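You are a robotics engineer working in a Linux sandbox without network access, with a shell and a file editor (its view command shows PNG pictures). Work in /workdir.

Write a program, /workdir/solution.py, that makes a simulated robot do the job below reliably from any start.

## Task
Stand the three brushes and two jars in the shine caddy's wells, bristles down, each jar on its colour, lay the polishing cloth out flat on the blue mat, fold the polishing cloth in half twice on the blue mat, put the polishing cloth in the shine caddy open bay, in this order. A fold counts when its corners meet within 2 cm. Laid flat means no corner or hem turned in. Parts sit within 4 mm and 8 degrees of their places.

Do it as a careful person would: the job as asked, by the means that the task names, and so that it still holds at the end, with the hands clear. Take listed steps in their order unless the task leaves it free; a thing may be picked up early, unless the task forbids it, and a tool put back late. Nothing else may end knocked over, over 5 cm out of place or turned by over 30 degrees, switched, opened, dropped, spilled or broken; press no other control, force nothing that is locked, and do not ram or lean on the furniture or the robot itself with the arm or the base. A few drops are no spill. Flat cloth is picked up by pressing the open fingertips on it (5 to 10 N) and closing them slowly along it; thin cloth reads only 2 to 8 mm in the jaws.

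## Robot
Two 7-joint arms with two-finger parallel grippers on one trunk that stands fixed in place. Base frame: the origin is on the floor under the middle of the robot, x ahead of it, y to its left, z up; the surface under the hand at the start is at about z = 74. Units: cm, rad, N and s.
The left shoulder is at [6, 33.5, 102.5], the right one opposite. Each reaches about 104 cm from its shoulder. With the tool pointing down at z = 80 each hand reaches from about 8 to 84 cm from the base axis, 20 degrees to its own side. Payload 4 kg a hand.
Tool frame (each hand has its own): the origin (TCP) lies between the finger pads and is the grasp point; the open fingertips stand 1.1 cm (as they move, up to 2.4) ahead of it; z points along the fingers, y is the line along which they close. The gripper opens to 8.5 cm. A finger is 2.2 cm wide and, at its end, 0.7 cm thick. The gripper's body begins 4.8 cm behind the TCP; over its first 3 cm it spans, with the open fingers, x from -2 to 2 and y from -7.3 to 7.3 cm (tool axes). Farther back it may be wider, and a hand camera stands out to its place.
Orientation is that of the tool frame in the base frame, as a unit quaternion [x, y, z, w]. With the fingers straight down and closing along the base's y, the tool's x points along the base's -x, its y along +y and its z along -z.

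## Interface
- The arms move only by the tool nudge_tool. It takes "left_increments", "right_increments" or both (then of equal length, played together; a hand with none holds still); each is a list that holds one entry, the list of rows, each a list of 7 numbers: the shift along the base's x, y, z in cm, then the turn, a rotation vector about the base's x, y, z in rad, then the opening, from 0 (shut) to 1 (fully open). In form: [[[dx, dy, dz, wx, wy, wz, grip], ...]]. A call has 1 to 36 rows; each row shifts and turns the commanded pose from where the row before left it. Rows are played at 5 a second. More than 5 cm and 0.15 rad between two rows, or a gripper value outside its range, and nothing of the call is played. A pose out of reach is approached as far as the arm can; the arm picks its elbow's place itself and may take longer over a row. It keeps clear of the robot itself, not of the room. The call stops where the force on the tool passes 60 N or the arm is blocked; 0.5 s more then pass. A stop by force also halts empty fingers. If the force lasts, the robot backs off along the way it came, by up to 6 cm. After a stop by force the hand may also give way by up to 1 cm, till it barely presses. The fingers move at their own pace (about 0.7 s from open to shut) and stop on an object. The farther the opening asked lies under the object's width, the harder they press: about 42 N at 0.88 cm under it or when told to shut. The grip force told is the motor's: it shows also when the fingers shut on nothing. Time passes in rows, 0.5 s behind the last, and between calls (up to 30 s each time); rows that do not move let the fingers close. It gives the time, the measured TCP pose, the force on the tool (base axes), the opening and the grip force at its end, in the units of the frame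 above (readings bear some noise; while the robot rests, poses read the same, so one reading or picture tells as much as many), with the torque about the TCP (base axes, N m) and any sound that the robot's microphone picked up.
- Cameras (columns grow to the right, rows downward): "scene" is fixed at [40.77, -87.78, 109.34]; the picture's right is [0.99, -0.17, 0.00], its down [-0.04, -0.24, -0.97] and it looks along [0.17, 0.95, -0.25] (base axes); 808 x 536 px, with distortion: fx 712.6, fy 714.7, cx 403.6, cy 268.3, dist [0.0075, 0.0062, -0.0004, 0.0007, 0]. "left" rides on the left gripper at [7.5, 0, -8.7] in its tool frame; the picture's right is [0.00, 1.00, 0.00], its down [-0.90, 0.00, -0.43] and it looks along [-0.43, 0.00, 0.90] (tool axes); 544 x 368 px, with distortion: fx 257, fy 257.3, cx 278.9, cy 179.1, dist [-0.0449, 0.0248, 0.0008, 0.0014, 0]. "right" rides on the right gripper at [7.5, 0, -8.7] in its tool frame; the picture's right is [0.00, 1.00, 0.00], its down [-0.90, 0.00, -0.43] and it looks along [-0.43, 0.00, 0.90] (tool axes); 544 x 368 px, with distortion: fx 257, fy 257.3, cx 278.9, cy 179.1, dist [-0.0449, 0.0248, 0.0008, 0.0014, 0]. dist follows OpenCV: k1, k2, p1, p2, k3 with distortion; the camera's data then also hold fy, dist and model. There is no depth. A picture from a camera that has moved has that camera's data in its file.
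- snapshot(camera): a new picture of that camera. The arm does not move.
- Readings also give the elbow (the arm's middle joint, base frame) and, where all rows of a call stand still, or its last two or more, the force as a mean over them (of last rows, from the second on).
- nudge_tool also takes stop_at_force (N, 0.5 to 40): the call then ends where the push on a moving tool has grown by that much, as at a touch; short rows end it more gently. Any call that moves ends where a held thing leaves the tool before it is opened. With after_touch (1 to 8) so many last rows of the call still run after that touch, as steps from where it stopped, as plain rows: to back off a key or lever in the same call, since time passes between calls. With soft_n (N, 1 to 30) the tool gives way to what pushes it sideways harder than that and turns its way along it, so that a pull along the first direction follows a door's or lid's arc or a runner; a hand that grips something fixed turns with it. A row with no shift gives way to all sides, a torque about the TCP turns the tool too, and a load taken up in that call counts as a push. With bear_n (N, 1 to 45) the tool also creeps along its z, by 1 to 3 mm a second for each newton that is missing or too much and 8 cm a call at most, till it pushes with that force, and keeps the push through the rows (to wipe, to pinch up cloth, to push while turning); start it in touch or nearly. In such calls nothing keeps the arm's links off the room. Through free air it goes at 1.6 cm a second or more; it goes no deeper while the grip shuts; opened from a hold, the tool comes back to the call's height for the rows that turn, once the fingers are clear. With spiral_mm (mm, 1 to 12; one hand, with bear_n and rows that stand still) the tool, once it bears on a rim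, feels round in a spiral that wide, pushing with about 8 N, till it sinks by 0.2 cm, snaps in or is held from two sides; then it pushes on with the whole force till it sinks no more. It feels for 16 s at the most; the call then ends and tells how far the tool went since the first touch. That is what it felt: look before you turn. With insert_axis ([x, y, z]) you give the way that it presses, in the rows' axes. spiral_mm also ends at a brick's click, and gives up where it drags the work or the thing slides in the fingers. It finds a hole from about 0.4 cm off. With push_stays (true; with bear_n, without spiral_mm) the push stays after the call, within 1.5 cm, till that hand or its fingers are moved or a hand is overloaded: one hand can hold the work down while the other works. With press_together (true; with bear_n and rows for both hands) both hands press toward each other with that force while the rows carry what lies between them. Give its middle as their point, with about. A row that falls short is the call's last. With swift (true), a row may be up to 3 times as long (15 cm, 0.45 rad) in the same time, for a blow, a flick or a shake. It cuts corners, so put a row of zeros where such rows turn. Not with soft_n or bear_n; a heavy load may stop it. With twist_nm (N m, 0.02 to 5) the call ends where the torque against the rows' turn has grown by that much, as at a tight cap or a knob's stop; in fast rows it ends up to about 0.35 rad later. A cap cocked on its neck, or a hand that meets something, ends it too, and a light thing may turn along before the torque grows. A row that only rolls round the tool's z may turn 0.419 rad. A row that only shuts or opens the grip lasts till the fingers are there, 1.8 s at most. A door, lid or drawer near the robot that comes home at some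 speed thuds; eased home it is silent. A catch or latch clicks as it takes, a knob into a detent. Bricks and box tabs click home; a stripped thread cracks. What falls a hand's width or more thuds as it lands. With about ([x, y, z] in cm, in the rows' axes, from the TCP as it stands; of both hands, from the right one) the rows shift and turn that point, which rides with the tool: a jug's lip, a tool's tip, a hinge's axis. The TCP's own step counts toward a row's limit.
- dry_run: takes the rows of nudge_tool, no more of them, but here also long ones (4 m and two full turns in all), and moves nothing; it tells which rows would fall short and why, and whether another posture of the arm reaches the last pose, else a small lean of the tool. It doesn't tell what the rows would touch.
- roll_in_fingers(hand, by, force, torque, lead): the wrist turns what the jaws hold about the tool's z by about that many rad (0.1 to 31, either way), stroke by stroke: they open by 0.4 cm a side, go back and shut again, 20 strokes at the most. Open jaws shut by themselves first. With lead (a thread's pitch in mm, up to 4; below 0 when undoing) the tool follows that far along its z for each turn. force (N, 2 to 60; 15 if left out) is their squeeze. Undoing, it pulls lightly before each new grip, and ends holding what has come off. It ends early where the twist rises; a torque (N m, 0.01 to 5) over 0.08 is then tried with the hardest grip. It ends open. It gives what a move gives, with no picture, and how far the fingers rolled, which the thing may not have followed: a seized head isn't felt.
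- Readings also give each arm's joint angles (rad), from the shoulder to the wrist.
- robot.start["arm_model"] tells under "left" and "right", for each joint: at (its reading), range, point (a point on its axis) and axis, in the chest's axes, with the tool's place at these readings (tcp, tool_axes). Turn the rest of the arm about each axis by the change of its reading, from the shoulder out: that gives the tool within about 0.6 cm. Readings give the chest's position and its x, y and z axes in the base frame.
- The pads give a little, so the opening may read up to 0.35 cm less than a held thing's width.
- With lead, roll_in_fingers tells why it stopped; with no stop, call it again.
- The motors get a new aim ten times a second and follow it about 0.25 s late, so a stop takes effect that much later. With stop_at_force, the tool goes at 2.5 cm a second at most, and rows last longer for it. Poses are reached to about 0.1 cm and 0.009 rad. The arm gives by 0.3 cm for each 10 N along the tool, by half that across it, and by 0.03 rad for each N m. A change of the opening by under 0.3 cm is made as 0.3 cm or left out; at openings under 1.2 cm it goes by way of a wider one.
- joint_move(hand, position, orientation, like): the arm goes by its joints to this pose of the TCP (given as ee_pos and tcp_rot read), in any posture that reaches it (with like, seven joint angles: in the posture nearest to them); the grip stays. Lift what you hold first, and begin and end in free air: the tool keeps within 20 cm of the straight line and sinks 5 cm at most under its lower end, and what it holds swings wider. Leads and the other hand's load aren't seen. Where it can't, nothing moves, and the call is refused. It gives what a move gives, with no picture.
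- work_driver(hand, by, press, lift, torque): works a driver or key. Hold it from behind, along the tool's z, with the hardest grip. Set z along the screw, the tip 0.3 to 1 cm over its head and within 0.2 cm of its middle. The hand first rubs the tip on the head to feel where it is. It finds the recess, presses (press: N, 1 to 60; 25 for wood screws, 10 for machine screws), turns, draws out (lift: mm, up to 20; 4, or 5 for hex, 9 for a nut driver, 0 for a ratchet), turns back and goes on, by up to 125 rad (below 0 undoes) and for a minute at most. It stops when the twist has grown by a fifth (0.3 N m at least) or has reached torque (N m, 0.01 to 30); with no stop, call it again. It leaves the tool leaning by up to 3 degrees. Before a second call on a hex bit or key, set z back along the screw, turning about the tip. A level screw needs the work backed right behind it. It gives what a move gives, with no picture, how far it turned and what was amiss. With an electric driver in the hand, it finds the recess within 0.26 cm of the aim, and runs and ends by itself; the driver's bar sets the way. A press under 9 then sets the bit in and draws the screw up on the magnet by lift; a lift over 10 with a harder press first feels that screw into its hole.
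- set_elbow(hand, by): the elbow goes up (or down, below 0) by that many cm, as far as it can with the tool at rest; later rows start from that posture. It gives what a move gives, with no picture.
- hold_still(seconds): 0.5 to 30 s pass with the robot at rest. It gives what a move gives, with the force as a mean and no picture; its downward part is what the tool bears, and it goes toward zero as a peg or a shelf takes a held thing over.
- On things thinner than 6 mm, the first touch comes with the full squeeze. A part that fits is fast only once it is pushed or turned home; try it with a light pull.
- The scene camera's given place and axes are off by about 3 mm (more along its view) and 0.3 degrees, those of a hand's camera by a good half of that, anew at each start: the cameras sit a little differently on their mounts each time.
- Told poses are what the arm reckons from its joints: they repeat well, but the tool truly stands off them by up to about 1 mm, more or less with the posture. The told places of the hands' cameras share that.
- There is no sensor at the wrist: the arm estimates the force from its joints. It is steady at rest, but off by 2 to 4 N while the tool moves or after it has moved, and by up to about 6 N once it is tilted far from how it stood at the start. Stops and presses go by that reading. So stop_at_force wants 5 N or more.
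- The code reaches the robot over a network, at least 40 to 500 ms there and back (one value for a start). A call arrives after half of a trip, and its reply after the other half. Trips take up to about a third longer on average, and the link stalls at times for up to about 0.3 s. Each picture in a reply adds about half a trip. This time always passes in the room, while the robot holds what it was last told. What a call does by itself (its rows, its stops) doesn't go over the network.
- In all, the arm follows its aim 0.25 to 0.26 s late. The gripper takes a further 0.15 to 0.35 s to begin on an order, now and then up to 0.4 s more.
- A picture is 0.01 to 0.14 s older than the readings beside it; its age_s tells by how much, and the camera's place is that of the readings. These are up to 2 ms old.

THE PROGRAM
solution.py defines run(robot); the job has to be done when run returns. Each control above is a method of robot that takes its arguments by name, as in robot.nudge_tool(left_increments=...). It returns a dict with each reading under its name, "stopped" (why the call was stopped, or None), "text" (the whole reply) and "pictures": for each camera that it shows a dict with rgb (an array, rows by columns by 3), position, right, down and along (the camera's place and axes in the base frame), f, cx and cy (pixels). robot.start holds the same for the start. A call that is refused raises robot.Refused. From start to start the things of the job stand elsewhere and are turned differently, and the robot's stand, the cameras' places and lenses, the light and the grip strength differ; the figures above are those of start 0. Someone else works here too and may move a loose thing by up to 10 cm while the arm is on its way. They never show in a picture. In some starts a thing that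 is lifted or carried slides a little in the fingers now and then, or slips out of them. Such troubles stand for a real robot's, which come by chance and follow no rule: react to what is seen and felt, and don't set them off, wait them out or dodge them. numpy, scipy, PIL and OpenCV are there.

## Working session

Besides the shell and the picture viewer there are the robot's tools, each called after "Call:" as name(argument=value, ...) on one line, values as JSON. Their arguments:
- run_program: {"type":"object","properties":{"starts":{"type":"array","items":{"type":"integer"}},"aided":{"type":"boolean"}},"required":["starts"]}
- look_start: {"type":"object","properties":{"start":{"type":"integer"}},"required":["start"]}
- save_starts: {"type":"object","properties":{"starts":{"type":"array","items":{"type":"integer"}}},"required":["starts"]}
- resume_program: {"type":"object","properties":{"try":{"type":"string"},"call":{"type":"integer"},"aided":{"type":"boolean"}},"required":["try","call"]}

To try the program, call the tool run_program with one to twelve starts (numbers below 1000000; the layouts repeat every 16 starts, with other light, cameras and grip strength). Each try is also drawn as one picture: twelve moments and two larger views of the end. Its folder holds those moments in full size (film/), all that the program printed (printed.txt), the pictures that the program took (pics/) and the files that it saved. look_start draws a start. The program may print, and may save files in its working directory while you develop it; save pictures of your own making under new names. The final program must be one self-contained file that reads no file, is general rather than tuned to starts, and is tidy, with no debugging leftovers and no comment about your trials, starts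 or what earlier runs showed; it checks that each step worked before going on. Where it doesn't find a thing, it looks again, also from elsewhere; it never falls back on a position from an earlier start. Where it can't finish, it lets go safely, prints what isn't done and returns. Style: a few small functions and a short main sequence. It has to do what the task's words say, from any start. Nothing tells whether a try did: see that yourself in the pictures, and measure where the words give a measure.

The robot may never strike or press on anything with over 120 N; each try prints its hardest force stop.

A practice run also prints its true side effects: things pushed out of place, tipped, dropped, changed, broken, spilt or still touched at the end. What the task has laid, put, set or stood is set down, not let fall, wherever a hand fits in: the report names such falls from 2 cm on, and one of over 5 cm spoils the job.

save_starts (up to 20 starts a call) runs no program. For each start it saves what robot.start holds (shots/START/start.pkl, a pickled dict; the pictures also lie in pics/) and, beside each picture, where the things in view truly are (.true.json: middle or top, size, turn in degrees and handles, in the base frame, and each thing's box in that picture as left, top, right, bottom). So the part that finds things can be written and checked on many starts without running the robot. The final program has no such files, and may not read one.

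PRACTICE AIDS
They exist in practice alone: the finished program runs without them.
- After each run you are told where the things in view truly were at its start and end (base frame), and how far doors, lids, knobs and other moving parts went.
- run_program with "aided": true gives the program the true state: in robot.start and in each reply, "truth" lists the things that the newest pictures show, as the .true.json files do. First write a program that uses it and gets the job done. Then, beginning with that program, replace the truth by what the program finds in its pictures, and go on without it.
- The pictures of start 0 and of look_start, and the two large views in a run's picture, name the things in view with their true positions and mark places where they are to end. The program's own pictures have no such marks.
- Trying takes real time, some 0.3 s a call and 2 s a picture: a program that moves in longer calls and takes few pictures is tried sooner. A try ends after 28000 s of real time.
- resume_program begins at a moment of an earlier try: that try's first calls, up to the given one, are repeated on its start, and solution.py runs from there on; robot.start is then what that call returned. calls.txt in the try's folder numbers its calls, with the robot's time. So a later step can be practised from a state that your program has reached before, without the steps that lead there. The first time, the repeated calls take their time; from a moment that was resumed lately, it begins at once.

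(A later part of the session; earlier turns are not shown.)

```bash
cd /workdir; cat src/motion.py; cat src/cloth.py
```

```text
from collections import namedtuple

import cv2
import numpy as np
from scipy.optimize import least_squares
from scipy.spatial.transform import Rotation

HANDS = ("left", "right")
OTHER = {"left": "right", "right": "left"}
SIDE = {"left": 1, "right": -1}
TABLE = 74.0
MAT = TABLE + 0.1
OPEN = 8.5
WRIST_TO_TCP = 30.95
WRIST_REACH = 71.5
WRIST_LIMITS = 26.0, 73.0
MOST_LEAN = 56
CAMERA_ON_TOP = Rotation.from_quat([1, 0, 0, 0])
UP = np.array([0.0, 0.0, 1.0])
CAMERA = np.array([7.5, 0.0, -8.7])


class Failed(Exception):
    """A step did not work out."""


# ---------------------------------------------------------------- geometry

def unit(v):
    return np.asarray(v, float) / (np.linalg.norm(v) + 1e-9)


def heading(degrees):
    return np.array([np.cos(np.radians(degrees)), np.sin(np.radians(degrees))])


def bearing(v):
    return np.degrees(np.arctan2(v[1], v[0]))


def wrap(degrees, period=360):
    return (degrees + period / 2) % period - period / 2


def at(xy, z):
    return np.array([xy[0], xy[1], z], float)


def aim(yaw=0, lean=0, roll=0):
    """Tool pointing down, camera on the far side, leaning forward along the yaw (degrees)."""
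    return Rotation.from_euler("ZXY", [yaw, roll, -lean], degrees=True) * CAMERA_ON_TOP


def angles(turn):
    yaw, roll, pitch = (turn * CAMERA_ON_TOP.inv()).as_euler("ZXY", degrees=True)
    return np.array([yaw, -pitch, roll])


def shoulder(hand):
    return np.array([6.0, 33.5 * SIDE[hand], 102.5])


def reaches(hand, point, turn):
    wrist = point - WRIST_TO_TCP * turn.apply(UP)
    return np.linalg.norm(wrist - shoulder(hand)) < WRIST_REACH


def least_lean(hand, points, yaw, least=0):
    """The smallest lean with which the hand reaches all the points, or else the largest one."""
    return next((lean for lean in range(least, MOST_LEAN) if all(reaches(hand, p, aim(yaw, lean)) for p in points)), MOST_LEAN)


def workable(hand, place, turn):
    """The turn, tilted about the TCP where the wrist would come too near the shoulder or a little too far from it."""
    line, along = place - shoulder(hand), turn.apply(UP)
    span, wrist = np.linalg.norm(line), np.linalg.norm(line - WRIST_TO_TCP * along)
    if WRIST_LIMITS[0] < wrist < WRIST_LIMITS[1]:
        return turn
    needed = (span ** 2 + WRIST_TO_TCP ** 2 - np.clip(wrist, *WRIST_LIMITS) ** 2) / (2 * span * WRIST_TO_TCP)
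    tilt = np.arccos(np.clip(needed, -1, 1)) - np.arccos(along @ unit(line))
    return Rotation.from_rotvec(max(tilt, -0.14) * unit(np.cross(line, along))) * turn


def change(start, goal):
    """The shift and the turn that lead from one pose to another."""
    return np.r_[np.subtract(goal[0], start[0]), (goal[1] * start[1].inv()).as_rotvec()]


def between(hand, start, goal, share):
    """The workable pose at this share of the way from start to goal, with the goal's opening."""
    shift, turn = np.split(share * change(start, goal), 2)
    return start[0] + shift, workable(hand, start[0] + shift, Rotation.from_rotvec(turn) * start[1]), goal[2]


def tip_ahead(gap):
    """How far the fingertips stand ahead of the TCP at this opening."""
    return 2.4 - 1.3 * (gap / OPEN) ** 2


def tips_at(point, turn):
    """The pose that puts the shut fingertips at the point."""
    return point - tip_ahead(0) * turn.apply(UP), turn


# ---------------------------------------------------------------- arms

class Arms:
    """Moves both hands along straight legs and keeps track of their commanded poses."""

    def __init__(self, robot):
        self.robot = robot
        self.reading = robot.start
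        self.place, self.turn, self.gap = {}, {}, {}
        self.camera_shift = {hand: np.zeros(2) for hand in HANDS}
        for hand in HANDS:
            self.sync(hand)
            self.gap[hand] = OPEN

    def sync(self, hand):
        self.place[hand] = self.tcp(hand)
        self.turn[hand] = Rotation.from_quat(self.reading[hand + "_tcp_rot"])

    def tcp(self, hand):
        return np.array(self.reading[hand + "_ee_pos"], float)

    def width(self, hand):
        return self.reading[hand + "_finger_gap"]

    def look(self, camera):
        picture = dict(self.robot.snapshot(camera=camera)["pictures"][camera])
        picture["position"] = picture["position"] + self.camera_shift.get(camera, np.zeros(2)) @ [picture["right"], picture["down"]]
        return picture

    def play(self, rows, **options):
        """Plays rows for one or both hands; True if all of them were played in full."""
        for first in range(0, len(next(iter(rows.values()))), 36):
            part = {hand: np.array(own[first:first + 36], float) for hand, own in rows.items()}
            self.reading = self.robot.nudge_tool(
                **{hand + "_increments": [own.tolist()] for hand, own in part.items()}, **options)
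            cut = bool(self.reading["stopped"]) or "out of reach" in self.reading["text"]
            for hand, own in part.items():
                self.place[hand] = self.place[hand] + own[:, :3].sum(0)
                for row in own:
                    self.turn[hand] = Rotation.from_rotvec(row[3:6]) * self.turn[hand]
                self.gap[hand] = own[-1, 6] * OPEN
                if cut or np.linalg.norm(self.place[hand] - self.tcp(hand)) > 0.8:
                    self.sync(hand)
            if cut:
                return False
        return True

    def move(self, *legs, step=4.0, ease=False, rest=0, **options):
        """Each leg maps hands to (place, turn, gap), where None or a missing item means no change."""
        hands = [hand for hand in HANDS if any(hand in leg for leg in legs)]
        now = {hand: (self.place[hand], self.turn[hand], self.gap[hand]) for hand in hands}
        way = [now]
        for leg in legs:
            goal = {hand: [old if new is None else new for old, new in
                           zip(now[hand], [*leg.get(hand, ()), None, None, None])] for hand in hands}
            changes = np.array([change(now[hand], goal[hand]) for hand in hands])
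            count = max(1, np.linalg.norm(changes[:, :3], axis=1).max() / step, np.linalg.norm(changes[:, 3:], axis=1).max() / 0.143)
            shares = np.linspace(0, 1, int(np.ceil(count * (1.6 if ease else 1))) + 1)
            done, *shares = (1 - np.cos(np.pi * shares)) / 2 if ease else shares
            while shares:
                poses = {hand: between(hand, now[hand], goal[hand], shares[0]) for hand in hands}
                if shares[0] > done + 1e-4 and any(np.linalg.norm(change(way[-1][hand], poses[hand])[3:]) > 0.148 for hand in hands):
                    shares.insert(0, (done + shares[0]) / 2)
                else:
                    way.append(poses)
                    done = shares.pop(0)
            now = goal
        way += way[-1:] * rest
        return self.play({hand: [[*change(a[hand], b[hand]), b[hand][2] / OPEN] for a, b in zip(way, way[1:])] for hand in hands}, **options)

    def raise_elbows(self, hands=HANDS):
        for hand in hands:
            self.reading = self.robot.set_elbow(hand=hand, by=30)

    def fell_short(self):
        return not self.reading["stopped"] or "blocked" in self.reading["text"]

    def twisted(self, hand, swing=2.2):
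        joints = self.reading[hand + "_joint angles"]
        return abs(joints[0]) > swing or abs(joints[4]) > 1.6 or abs(joints[6]) > 2.4

    def untwist(self, hand, place, turn):
        """Brings an arm whose shoulder or wrist has flipped over back to its usual posture, at a pose in free air."""
        print("## untwist", hand, self.reading[hand + "_joint angles"])
        try:
            self.reading = self.robot.joint_move(hand=hand, position=list(place), orientation=turn.as_quat().tolist(),
                                                 like=[0, 0.5, 0, 1.7, 0, 0.6, 0])
        except self.robot.Refused:
            self.raise_elbows([hand])
        self.sync(hand)

    def turn_cameras_up(self):
        """Half a turn of each wrist, the way its joint allows, so that leaning lifts the camera."""
        self.play({hand: [[0, 0, 0, 0, 0, np.sign(self.reading[hand + "_joint angles"][6]) * SIDE[hand] * np.pi / 8, 1]] * 8
                   for hand in HANDS})



# ---------------------------------------------------------------- seeing the cloth

CLOTH_LONG, CLOTH_SHORT = 33.0, 25.7
ROUNDS = 16
ROUGHLY = 2.2
RING = np.array([heading(a) for a in range(0, 360, 4)])


class Mat:
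    """The blue mat: the middle of its free part, the y of its left edge, and the x of its and the table's near edges."""

    def __init__(self, middle, left, near, edge):
        self.middle, self.left, self.near, self.edge = np.array(middle, float), left, near, edge

    def above(self, ahead, aside, height):
        return at(self.middle + [ahead, aside], MAT + height)


class Cloth:
    """The cloth as one picture from above shows it."""

    def __init__(self, picture, mat, z=MAT + 0.15):
        self.plan = Plan(picture, z, mat.middle - [29, 42], (mat.middle[0] + 26, mat.left + 2))
        self.mask = green(self.plan.rgb)
        found = self.plan.outlines(self.mask, 8)
        if not found:
            raise Failed("the cloth is not in sight")
        self.outline, self.rims = found[0], np.vstack(found)

    def around(self, tips, radius):
        """Which points of a ring around each tip lie on the cloth."""
        return self.plan.lookup(self.mask, np.asarray(tips)[..., None, :] + radius * RING)

    def inward(self, tip):
        return unit(RING[self.around(tip, 3.0)].sum(0))

    def tip_along(self, way, near=None):
        """The farthest point along a direction, of the whole outline or of its part near a spot."""
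        part = self.outline if near is None else self.rims[np.linalg.norm(self.rims - near, axis=1) < 4]
        if not len(part):
            raise Failed("the cloth's corner is not where it was")
        return part[np.argmax(part @ way)]

    def corner(self, ahead, aside):
        return self.tip_along(np.array([ahead, aside], float))

    def creases(self):
        """A map of how much the shading changes near each spot of the cloth."""
        shade = np.log(cv2.GaussianBlur(self.plan.rgb[..., 1].astype(np.float32) + 10, (0, 0), 1.5))
        inner = cv2.erode(self.mask.astype(np.uint8), disc(5)).astype(np.float32)
        slope = np.hypot(*np.gradient(shade, self.plan.cell)) * inner
        return cv2.GaussianBlur(slope, (0, 0), 12) / (cv2.GaussianBlur(inner, (0, 0), 12) + 1e-3)

    def bluntness(self, tips):
        """How far the outline at each tip is from that of a square corner."""
        return sum(np.abs(self.around(tips, radius).mean(-1) - 0.26) for radius in (1.5, 3, 4.5))

    def distance(self, spots):
        return np.linalg.norm(np.asarray(spots)[:, None] - self.outline, axis=2).min(1)

    def across(self, ends):
        """The direction from the line between two tips into the cloth."""
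        way = heading(bearing(ends["left"] - ends["right"]) + 90)
        return way * np.sign(way @ (self.outline.mean(0) - ends["left"]))

    def doubt(self, ends, length):
        """How unlike a bare hem of that length the outline between two tips is: a true one seldom scores over 3."""
        tips = np.array([ends["left"], ends["right"]])
        spots = np.linspace(*tips, 14)
        blunt = self.bluntness(tips).sum()
        creased = self.plan.lookup(self.creases(), spots[1:-1] + 1.5 * self.across(ends)).mean()
        return 0.5 * abs(np.linalg.norm(tips[0] - tips[1]) - length) + 0.5 * self.distance(spots).max() + 3 * blunt + 8 * creased

    def frame(self):
        """Where straight lines along the four sides meet: far left, near left, near right and far right."""
        box = cv2.boxPoints(cv2.minAreaRect(self.outline.astype(np.float32)))
        box = sorted(box, key=lambda corner: bearing(corner - box.mean(0)) % 360)
        lines = []
        for start, end in zip(np.roll(box, 1, 0), box):
            along, aside = ((self.outline - (start + end) / 2) @ axes_of([0, 0, 0, bearing(end - start)]).T).T
            side = self.outline[(np.abs(along) < 0.38 * np.linalg.norm(end - start)) & (np.abs(aside) < 3.5)]
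            dx, dy, x, y = cv2.fitLine((side if len(side) > 9 else np.array([start, end])).astype(np.float32), cv2.DIST_L1, 0, 0.01, 0.01)[:, 0]
            lines.append(np.cross([x, y, 1], [x + dx, y + dy, 1]))
        meetings = np.cross(lines, np.roll(lines, -1, 0))
        return meetings[:, :2] / meetings[:, 2:]


def park(hand, mat):
    """Beside the mat, looking across it."""
    return [50, mat.middle[1] + 30 * SIDE[hand], 102], aim(-30 * SIDE[hand], 30), OPEN


def survey(arms, hand, spot, height=36):
    """A picture from above the spot with the fingers out of the way."""
    yaw = np.clip(bearing(spot - shoulder(hand)[:2]), -20, 20)
    reach(arms, {hand: (at(spot - 0.36 * height * heading(yaw), MAT + height), aim(yaw, 30), OPEN)})
    return arms.look(hand)


def table_edge(picture, near, y):
    """The x of the strongest step in colour in front of the mat."""
    plan = Plan(picture, TABLE, (near - 9, y - 15), (near - 1, y + 15))
    shade = np.log(cv2.GaussianBlur(plan.rgb, (0, 0), 1) + 10.0)
    return plan.xy[0, np.linalg.norm(np.median(shade[:, 4:] - shade[:, :-4], 0), axis=1).argmax() + 2, 0]


def find_mat(arms):
    for spot in ([70, 8], [66, 16], [66, -2]):
        picture = survey(arms, "left", np.array(spot, float))
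        plan = Plan(picture, MAT, (42, -35), (100, 50), 0.2)
        for outline in plan.outlines(blue(plan.rgb), 300):
            size = np.ptp(outline, axis=0)
            print("## blue", outline.min(0), outline.max(0))
            if 33 < size[0] < 41 and 26 < size[1] < 41:
                side = outline[np.abs(outline[:, 1] - outline[:, 1].max()) < 3]
                right = max(outline[np.abs(outline[:, 0] - x) < 1][:, 1].min() for x in side[:, 0].min() + np.array([3, 8]))
                near, (far, left) = side[:, 0].min(), side.max(0)
                return Mat([(near + far) / 2, (left + right) / 2], left, near, table_edge(picture, near, spot[1]))
    raise Failed("the blue mat was not found")


def centre_cameras(arms, mat):
    """Corrects each hand camera's sideways place so that it sees the jaws on either side of the TCP."""
    reach(arms, {hand: (mat.above(-11, 9 * SIDE[hand], 14), aim(0, 25), 3) for hand in HANDS}, rest=1)
    across = np.arange(0.7, 2.3, 0.01)
    for hand in HANDS:
        picture, edges = arms.look(hand), []
        for side in (1, -1):
            grid = [[x, side * y, tip_ahead(3) - 0.1] for x in np.arange(-0.7, 0.8, 0.1) for y in across]
            shade = np.log(sample(picture, (arms.tcp(hand) + arms.turn[hand].apply(grid)).reshape(15, -1, 3)).max(2) + 12.0).mean(0)
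            edges.append(side * across[5 + np.argmax(shade[:-10] - shade[10:])])
        print("## jaws", edges)
        arms.camera_shift[hand][0] -= np.mean(edges)


def feel_edge(arms, mat):
    """Touches the table's edge and corrects the left camera's place so that it sees the edge there."""
< truncated lines 340-445 >
..., angles(turn).round())
        if pinch(arms, hand, tip + offset, turn, gap, 0.15, 3.5, least):
            return
    raise Failed("the cloth could not be pinched")


def take_tip(arms, hand, mat, cloth, tip):
    """Pinches a tip of the cloth from its two sides."""
    inward = cloth.inward(tip)
    arms.raise_elbows([hand])
    take(arms, hand, mat, tip, inward, pinch_turn(hand, tip, inward), [(1.3 * inward, 3.2), (1.7 * inward, 3.6), (2.2 * inward, 4.2)])


def take_hem_end(arms, hand, mat, cloth, ends):
    """Pinches across a hem at one of its ends, so that the cloth leaves the fingers flat."""
    along, across = unit(ends[OTHER[hand]] - ends[hand]), cloth.across(ends)
    turn, inset = (aim(bearing(along), 25), 0.9) if along[0] > -0.7 else (aim(bearing(-along), 40), 2.0)
    grips = [(inset * along + 0.3 * across, 3.0), ((inset + 0.3) * along + 0.9 * across, 3.4), ((inset + 0.7) * along + 2 * across, 4.0)]
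    take(arms, hand, mat, ends[hand], unit(along + across), turn, grips)


def pair(centre, span, left, right, line=90):
    """Both hands with the given turns, their fingertips this far apart along a line through the centre."""
    half = at(span / 2 * heading(line), 0)
    return {"left": tips_at(centre + half, left), "right": tips_at(centre - half, right)}


def abreast(centre, span, lean, toe_in=25):
    """The hands side by side, leaning away from the robot."""
    return pair(centre, span, aim(-toe_in, lean), aim(toe_in, lean))


def facing(centre, span, tilt, lean=25, line=90):
    """The hands side by side with their pads in one plane, which is tilted away from the robot."""
    return pair(centre, span, aim(line - 180, lean, tilt), aim(line, lean, -tilt), line)


def in_line(centre, span, tilt):
    """The left hand beyond the right one, which is tilted to the left to make room for it."""
    return pair(centre, span, aim(0, 42), aim(0, 25, tilt), 0)


def held_span(arms):
    return np.linalg.norm(fingertips(arms, "left") - fingertips(arms, "right"))


def stretch(arms, pose, full, slack=33):
    """Lifts the cloth to a pose, given as a function of the span, and draws it out; the span that is just slack."""
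    span = np.clip(held_span(arms), 12, min(full, slack))
    reach(arms, {hand: (arms.place[hand] + 6 * UP,) for hand in HANDS}, pose(span), step=3)
    if span < full - 0.3:
        reach(arms, pose(full), step=0.4, stop_at_force=5)
    return held_span(arms) - (1.0 if arms.reading["stopped"] else 0)


def set_down(arms, mat):
    """Lays whatever the hands still hold on the mat and opens them."""
    holders = [hand for hand in HANDS if holds_cloth(arms, hand)][:1]
    others = [hand for hand in HANDS if hand not in holders]
    arms.move({hand: (None, None, 4.5) for hand in others}, rest=1)
    arms.move({hand: (at(arms.place[hand][:2] + [-3, 6 * SIDE[hand]], max(arms.place[hand][2], MAT + 20)),) for hand in others})
    for hand in holders:
        if arms.place[hand][2] > MAT + 9:
            arms.move({hand: (mat.above(-19, 0, 36), aim(-30 * SIDE[hand], 35))}, {hand: (mat.above(4, 0, 12),)}, {hand: (mat.above(4, 0, 4),)}, step=2)
        arms.move({hand: (None, None, 4.5)}, rest=1)
        arms.move({hand: (at(arms.place[hand], MAT + 20),)})


# ---------------------------------------------------------------- laying the cloth out

def lay_sideways(arms, mat, span):
    """Lets the cloth hang from the long edge held and draws it over the mat from left to right."""
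    ahead, left = span / 2 - 14.5, mat.left - mat.middle[1]
    reach(arms, in_line(mat.above(ahead, left - 3, 29), span, 40), step=3)
    reach(arms, in_line(mat.above(ahead, left, 27), span, 40), ease=True, rest=3)
    mark(arms, f"hanging {span:.1f}")
    reach(arms, in_line(mat.above(ahead, left, 23.5), span, 40), in_line(mat.above(ahead, left - 4, 22), span, 35),
          in_line(mat.above(ahead, -7.5, 3.5), span, 25), in_line(mat.above(ahead, -10.5, 1.2), span, 20), step=1.5)
    let_go(arms, HANDS, 2.6)


def lay_towards(arms, mat, span):
    """Lets the cloth hang from the short edge held and draws it over the mat, towards the robot."""
    reach(arms, facing(mat.above(18.5, 0, 35), span, 52), ease=True, rest=3, step=3)
    mark(arms, f"hanging {span:.1f}")
    reach(arms, facing(mat.above(18.5, 0, 31), span, 51), facing(mat.above(14.5, 0, 29.5), span, 46),
          facing(mat.above(0, 0, 15.5), span, 28), facing(mat.above(-12, 0, 3.5), span, 10),
          facing(mat.above(-15.6, 0, 1.0), span, 10), step=1.5)
    let_go(arms, HANDS, 3)


def take_neatest_corner(arms, mat, cloth, tried):
    """Pinches the tip that looks most like a lone corner and has not been tried; the hand that holds it."""
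    tips = cloth.outline[::3]
    flaws = (cloth.bluntness(tips) + cloth.plan.lookup(cloth.creases(), tips)
             + 0.1 * (tips[:, 0] - mat.middle[0] - 14).clip(0) + 9 * (tips[:, 0] < mat.edge + 1))
    tip = next((tip for tip in tips[np.argsort(flaws)] if apart(tip, tried, 4)), tips[0])
    tried.append(tip)
    hand = "left" if tip[1] > mat.middle[1] - 4 else "right"
    reach(arms, {OTHER[hand]: park(OTHER[hand], mat)})
    take_tip(arms, hand, mat, cloth, tip)
    return hand


def trail(arms, hand, mat):
    """Lets the cloth hang from one hand and draws it over the mat, so that its lowest corner trails; the way drawn."""
    side = SIDE[hand]
    reach(arms, {hand: (at(arms.place[hand], max(arms.place[hand][2], MAT + 17)),), OTHER[hand]: park(OTHER[hand], mat)})
    reach(arms, {hand: (mat.above(-13, -8 * side, 45), aim(-45 * side, 45))}, ease=True, rest=4)
    reach(arms, {hand: (mat.above(-8, -5 * side, 38),)}, {hand: (mat.above(16, 9 * side, 16), aim(-40 * side, 42))}, step=2)
    return unit([29, 17 * side])


def take_diagonal(arms, mat, holder):
    """From one tip in a hand to two opposite corners, one in each hand; the span between them."""
    for _ in range(4):
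        way, taker = trail(arms, holder, mat), OTHER[holder]
        yaw = -45 * SIDE[taker]
        reach(arms, {taker: (mat.above(-7, 0, 24) - at(8 * heading(yaw), 0), aim(yaw, 28), OPEN)})
        cloth = Cloth(arms.look(taker), mat)
        tip = cloth.tip_along(-way)
        mark(arms, f"trailed {np.linalg.norm(fingertips(arms, holder) - at(tip, MAT)):.1f}")
        take_tip(arms, taker, mat, cloth, tip)
        span = stretch(arms, lambda span: abreast(mat.above(2, 0, 25), span, 40), 43)
        mark(arms, f"diagonal {span:.1f}")
        if span > 34.8:
            break
        arms.move({holder: (None, None, 4.0)}, rest=1)
        holder = taker
    else:
        raise Failed("the cloth does not open")
    return span


def take_short_edge(arms, mat, span):
    """Lays the cloth down from its diagonal and moves one hand to the corner that is nearer to the other hand."""
    reach(arms, abreast(mat.above(15, 0, 22), span - 1, 42), ease=True, rest=2)
    reach(arms, abreast(mat.above(11, 0, 17), span - 1, 42), abreast(mat.above(-3, 0, 7), span - 2, 42),
          abreast(mat.above(-13, 0, 3), min(span - 2, 2 * (mat.left - mat.middle[1]) - 3), 45), step=2)
    mark(arms, "laid diagonal")
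    tip = max((Cloth(arms.look(hand), mat).corner(1, 0) for hand in HANDS), key=lambda tip: tip[0])
    free = "right" if tip[1] > mat.middle[1] else "left"
    let_go(arms, [free])
    cloth = Cloth(survey(arms, free, mat.middle + [0, 3 * SIDE[free]], 26), mat)
    take_tip(arms, free, mat, cloth, cloth.tip_along(heading(0), tip))
    mark(arms, "took corner")


def open_up(arms, mat, cloth, tried):
    """Works the hands to the ends of a short edge and draws the cloth over the mat, away from the robot."""
    take_short_edge(arms, mat, take_diagonal(arms, mat, take_neatest_corner(arms, mat, cloth, tried)))
    span = stretch(arms, lambda span: abreast(mat.above(-6, 0, 36), span, 40), 33, 18)
    mark(arms, f"edge {span:.1f}")
    reach(arms, abreast(mat.above(-19, 0, 35), span, 20), ease=True, rest=4)
    reach(arms, abreast(mat.above(-19, 0, 31.5), span, 20), abreast(mat.above(-15, 0, 30), span, 20),
          abreast(mat.above(-2, 0, 18), span, 35, 15), abreast(mat.above(11, 0, 5.5), span, 35, 0),
          abreast(mat.above(14.5, 0, 1.8), span, 38, 0), step=1.5)
    let_go(arms, HANDS)


def lay_by_near_hem(arms, mat, cloth, ends):
    for hand in HANDS:
        take_hem_end(arms, hand, mat, cloth, ends)
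    mark(arms, f"took near {held_span(arms):.1f}")
    lay_towards(arms, mat, stretch(arms, lambda span: facing(mat.above(-5, 0, 36), span, 20), CLOTH_SHORT - 4.7))


def lay_by_side_hem(arms, mat, cloth, ends):
    reach(arms, {"left": park("left", mat)})
    take_hem_end(arms, "right", mat, cloth, ends)
    reach(arms, {"right": tips_at(fingertips(arms, "right") + [0, 0, 3.5], aim(0, 25, 40))})
    take_hem_end(arms, "left", mat, cloth, ends)
    mark(arms, f"took side {held_span(arms):.1f}")
    lay_sideways(arms, mat, stretch(arms, lambda span: in_line(mat.above(0, 6, 28), span, 40), CLOTH_LONG - 4.2))


def sides_of(frame):
    return np.linalg.norm(frame - np.roll(frame, -1, 0), axis=1)


def open_share(cloth):
    return area(cloth.outline) / (CLOTH_LONG * CLOTH_SHORT)


def lies_flat(cloth, slack=1.0):
    """Whether the outline is that of the whole cloth, lengthwise, with straight sides and all corners."""
    frame = cloth.frame()
    short = ([CLOTH_LONG, CLOTH_SHORT] - sides_of(frame).reshape(2, 2)) / [1.25, 0.8]
    dents = cloth.distance(np.vstack(np.linspace(frame, np.roll(frame, -1, 0), 12)[2:-2]))
    if slack == 1: print("## flat?", frame.mean(0).round(1), sides_of(frame).round(1), cloth.distance(frame).round(1), dents.max().round(1), round(area(cloth.outline)))
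    return (short.mean(0).max() < slack and short.max() < 1.35 * slack and cloth.distance(frame).max() < 1.3 * slack
            and dents.max() < 0.8 * slack and open_share(cloth) > 1 - 0.06 * slack)


def lies_on(cloth, mat):
    return np.all(np.abs(cloth.frame() - mat.middle) < [19.5, mat.left + 1 - mat.middle[1]])


def slide(arms, spot, shift, by=0):
    """Presses the left hand's open fingertips on the flat cloth and takes it along by a shift and a turn."""
    lean = least_lean("left", [at(spot, MAT + 8), at(spot + shift, MAT + 8)], 0, 5)
    reach(arms, {"left": (tcp_over(spot, aim(-by / 2, lean), 8) + 5 * UP, aim(-by / 2, lean), 8)})
    touch(arms, "left", spot, aim(-by / 2, lean), 8, 2.5)
    start = arms.place["left"] - 0.25 * UP
    reach(arms, {"left": (start,)}, {"left": (start + at(shift, -0.05), aim(by / 2, lean))}, step=0.6, rest=1)
    reach(arms, {"left": (arms.place["left"] + 6 * UP,)})


def look_and_centre(arms, mat):
    """The cloth as seen from above, after drawing it to the middle if it lies nearly flat but juts off the mat."""
    cloth = look_at_cloth(arms, mat)
    mark(arms, "look")
    if lies_flat(cloth, ROUGHLY) and not lies_on(cloth, mat):
        print("## STEP centre"); lies_flat(cloth)
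        shift = mat.middle - cloth.frame().mean(0)
        slide(arms, mat.middle - shift + shift / np.abs(shift / [12, 6.5]).max(), shift)
        cloth = look_at_cloth(arms, mat)
        mark(arms, "look")
    return cloth


def stroke(hand, spot, way):
    """The legs of a stroke in which the shut fingertips skim the cloth and press on the spot, and the leg that lifts them."""
    turn = aim(0, least_lean(hand, [at(spot + [3, 0], MAT + 8)], 0, 5))
    return [{hand: (tcp_over(spot - back * way, turn, 0) + height * UP, turn, 0.1)}
            for back, height in ((2.8, 2.2), (2.6, 0.5), (0.2, 0.5), (0, -0.1), (0, 2.2))]


def smooth_hems(arms, cloth):
    """Strokes outwards across the hems all round the cloth, each hand in turn, while the other one pins it."""
    frame = cloth.frame()
    far, near = frame[[0, 3]].mean(0), frame[1:3].mean(0)
    runs = {"left": [(far, frame[0], 3, -90), (frame[0], frame[1], 7, -90), (near, frame[1], 3, 90)],
            "right": [(frame[3], far, 3, -90), (frame[3], frame[2], 7, 90), (frame[2], near, 3, 90)]}
    strokes = [[stroke(hand, spot, heading(bearing(end - start) + outward)) for start, end, count, outward in runs[hand]
                for spot in np.linspace(start + unit(end - start), end - unit(end - start), count)] for hand in HANDS]
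    turns = [legs for both in zip(*strokes) for legs in both]
    reach(arms, {hand: (place + 6 * UP, turn, gap) for legs in turns[:2] for hand, (place, turn, gap) in legs[0].items()})
    reach(arms, *[leg for legs, before in zip(turns, [[{}], *turns]) for leg in legs[:-1] + before[-1:]], step=1.5)
    reach(arms, {hand: (arms.place[hand] + 7 * UP,) for hand in HANDS})


def best_hem(cloth, mat, stale):
    """The name and the ends of the barest hem within reach, leaving out the stale ones."""
    ends = {"near": {"left": cloth.corner(-1, 1), "right": cloth.corner(-1, -1)},
            "left": {"left": cloth.corner(1, 1), "right": cloth.corner(-1, 1)},
            "right": {"left": cloth.corner(1, -1), "right": cloth.corner(-1, -1)}}
    doubts = {name: cloth.doubt(tips, CLOTH_SHORT - 0.4 if name == "near" else CLOTH_LONG - 0.5) for name, tips in ends.items()}
    print("## doubts", *np.round(list(doubts.values()), 1), stale)
    bare = [name for name, tips in ends.items() if name not in stale and doubts[name] < 4.2
            and mat.edge + 1 < min(tips["left"][0], tips["right"][0]) and tips["right"][0] < mat.middle[0] - 5
            and abs(wrap(bearing(tips["left"] - tips["right"]) - 90 * (name == "near"))) < 35]
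    name = min(bare, key=doubts.get, default=None)
    return name, ends.get(name)


def smooth(arms, mat):
    """Looks at the cloth and, if it is nearly flat, smooths it for as long as that helps; the cloth as it then lies."""
    cloth, before = look_and_centre(arms, mat), 0
    while lies_flat(cloth, ROUGHLY) and open_share(cloth) > before + 0.008:
        print("## STEP pat"); lies_flat(cloth)
        before = open_share(cloth)
        smooth_hems(arms, cloth)
        cloth = look_and_centre(arms, mat)
        if lies_flat(cloth):
            break
    return cloth


def spread(arms, mat):
    """Lifts and lays out the cloth until it lies flat with its long sides pointing away from the robot."""
    tried, stale, hem, before = [], [], None, 0
    for _ in range(ROUNDS):
        try:
            cloth = smooth(arms, mat)
            if lies_flat(cloth) and lies_on(cloth, mat):
                print("## STEP flat")
                return cloth
            share = open_share(cloth)
            stale = [] if not hem or share > before + 0.05 else [hem] + stale * (share < 0.88)
            (hem, ends), before = best_hem(cloth, mat, stale), share
            print(f"## STEP {hem}")
            arms.raise_elbows()
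            if hem:
                (lay_by_near_hem if hem == "near" else lay_by_side_hem)(arms, mat, cloth, ends)
            else:
                open_up(arms, mat, cloth, tried)
        except Failed as trouble:
            print(f"Trying again: {trouble}.")
            set_down(arms, mat)
    raise Failed("the cloth could not be laid flat")
```

```bash
cd /workdir; sed -n 135,250p src/cloth.py
```

```text
        arms.camera_shift[hand][0] -= np.mean(edges)


def feel_edge(arms, mat):
    """Touches the table's edge and corrects the left camera's place so that it sees the edge there."""
    spot = np.array([mat.edge - 2.6, mat.middle[1] + 8])
    reach(arms, {"left": (at(spot, MAT + 12), aim(), 0.1)}, {"left": (at(spot, TABLE + 1.2),)}, step=3)
    arms.move({"left": (arms.place["left"] + [3, 0, 0],)}, step=0.2, stop_at_force=5)
    print("## felt", arms.tcp("left")[0] + 1.1, "seen", mat.edge, arms.reading["left_ft_force"])
    if arms.reading["stopped"]:
        error = mat.edge - arms.tcp("left")[0] - 1.1
        arms.camera_shift["left"][1] += error
        mat.edge, mat.middle[0] = mat.edge - error, mat.middle[0] - error
    reach(arms, {"left": (at(spot, TABLE + 1.2),)}, {"left": (at(spot, MAT + 14),)}, step=3)


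def untwist_arms(arms, mat):
    if any(arms.twisted(hand) for hand in HANDS):
        arms.move({hand: (at(arms.place[hand][:2] + [0, 12 * SIDE[hand]], 102),) for hand in HANDS})
        for hand in filter(arms.twisted, HANDS):
            arms.untwist(hand, *park(hand, mat)[:2])


def park_arms(arms, mat):
    """Both hands beside the mat, with the arms in their usual posture."""
    untwist_arms(arms, mat)
    reach(arms, {hand: park(hand, mat) for hand in HANDS})
    for hand in HANDS:
        if arms.twisted(hand, 0.8):
            arms.untwist(hand, *park(hand, mat)[:2])


def look_at_cloth(arms, mat, spot=None):
    """The cloth as seen from above a spot, or else from above the middle of the mat."""
    untwist_arms(arms, mat)
    reach(arms, {"right": park("right", mat)})
    return Cloth(survey(arms, "left", mat.middle if spot is None else spot), mat)


# ---------------------------------------------------------------- handling the cloth

def reach(arms, *legs, **options):
    """A move that is finished with raised elbows if the arms fall short, and that must not lose the cloth."""
    if not arms.move(*legs, **options) and arms.fell_short():
        arms.raise_elbows()
        if not arms.move(legs[-1], **options) and arms.fell_short():
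            raise Failed("the hands cannot get there")
    if any(arms.gap[hand] == 0 and not holds_cloth(arms, hand) for hand in HANDS):
        raise Failed("the cloth slipped out of the fingers")


def holds_cloth(arms, hand, least=0.05):
    return arms.gap[hand] == 0 and arms.width(hand) > least


def fingertips(arms, hand):
    return arms.tcp(hand) + tip_ahead(0) * arms.turn[hand].apply(UP)


def tcp_over(spot, turn, gap):
    """TCP at which the lowest part of the fingertips meets the mat at the spot."""
    across, along = turn.apply([1, 0, 0]), turn.apply(UP)
    place = at(spot, MAT) - tip_ahead(gap) * along + 1.1 * np.clip(across[2] / 0.4, -1, 1) * across
    place[2] = MAT - tip_ahead(gap) * along[2] + 1.1 * abs(across[2])
    return place


def touch(arms, hand, spot, turn, gap, height=1.2):
    """Lowers the open fingertips on to the spot from this height."""
    place = tcp_over(spot, turn, gap)
    reach(arms, {hand: (place + height * UP, turn, gap)})
    reach(arms, {hand: (place - 0.8 * UP,)}, step=0.3, stop_at_force=5)
    print("   touch", round(arms.tcp(hand)[2] - place[2], 2))


def pinch(arms, hand, spot, turn, gap=3.2, press=0.2, height=1.2, least=0.05):
    """Presses the open fingertips on the cloth and closes them along it; True if they hold enough of it."""
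    touch(arms, hand, spot, turn, gap, height)
    arms.move({hand: (arms.place[hand] - press * UP,)}, {hand: (None, None, 0)}, rest=1)
    arms.move({hand: (arms.place[hand] + (0.5 + press) * UP,)})
    print("## w", hand[0], arms.width(hand))
    if not holds_cloth(arms, hand, least):
        arms.move({hand: (None, None, gap)}, {hand: (arms.place[hand] + 2 * UP,)})
    return holds_cloth(arms, hand)


def let_go(arms, hands, gap=4.5):
    """Opens the fingers and draws them back, up and outwards."""
    arms.move({hand: (None, None, gap) for hand in hands}, rest=1)
    back = {hand: arms.place[hand] - 4 * arms.turn[hand].apply(UP) + UP for hand in hands}
    reach(arms, {hand: (back[hand],) for hand in hands}, {hand: (back[hand] + [-3, 5 * SIDE[hand], 10],) for hand in hands})


def pinch_turn(hand, spot, inward):
    """A turn of the tool that reaches the spot and closes about across the inward direction."""
    options = []
    for yaw in SIDE[hand] * np.arange(-95, 60, 5):
        lean = least_lean(hand, [at(spot + 4 * unit(spot - shoulder(hand)[:2]), MAT + 8)], yaw, 18)
        if lean < MOST_LEAN:
            options.append((lean + 0.7 * abs(wrap(yaw - bearing(inward), 180)) + 0.1 * abs(yaw + 20 * SIDE[hand]), yaw, lean))
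    if not options:
        raise Failed("the cloth lies out of reach")
    return aim(*min(options)[1:])


def take(arms, hand, mat, tip, inward, turn, grips):
    """Looks at a tip of the cloth from close by and tries the grips, each an offset from it and an opening."""
    for least, (offset, gap) in zip((0.145, 0.145, 0.05), grips):
        reach(arms, {hand: (tcp_over(tip + offset, turn, gap) + 3 * UP - 7 * turn.apply(UP), turn, gap)})
        tip = Cloth(arms.look(hand), mat).tip_along(-inward, tip)
        print("   tip", tip.round(1), inward.round(2), angles(turn).round())
        if pinch(arms, hand, tip + offset, turn, gap, 0.15, 3.5, least):
            return
    raise Failed("the cloth could not be pinched")
```

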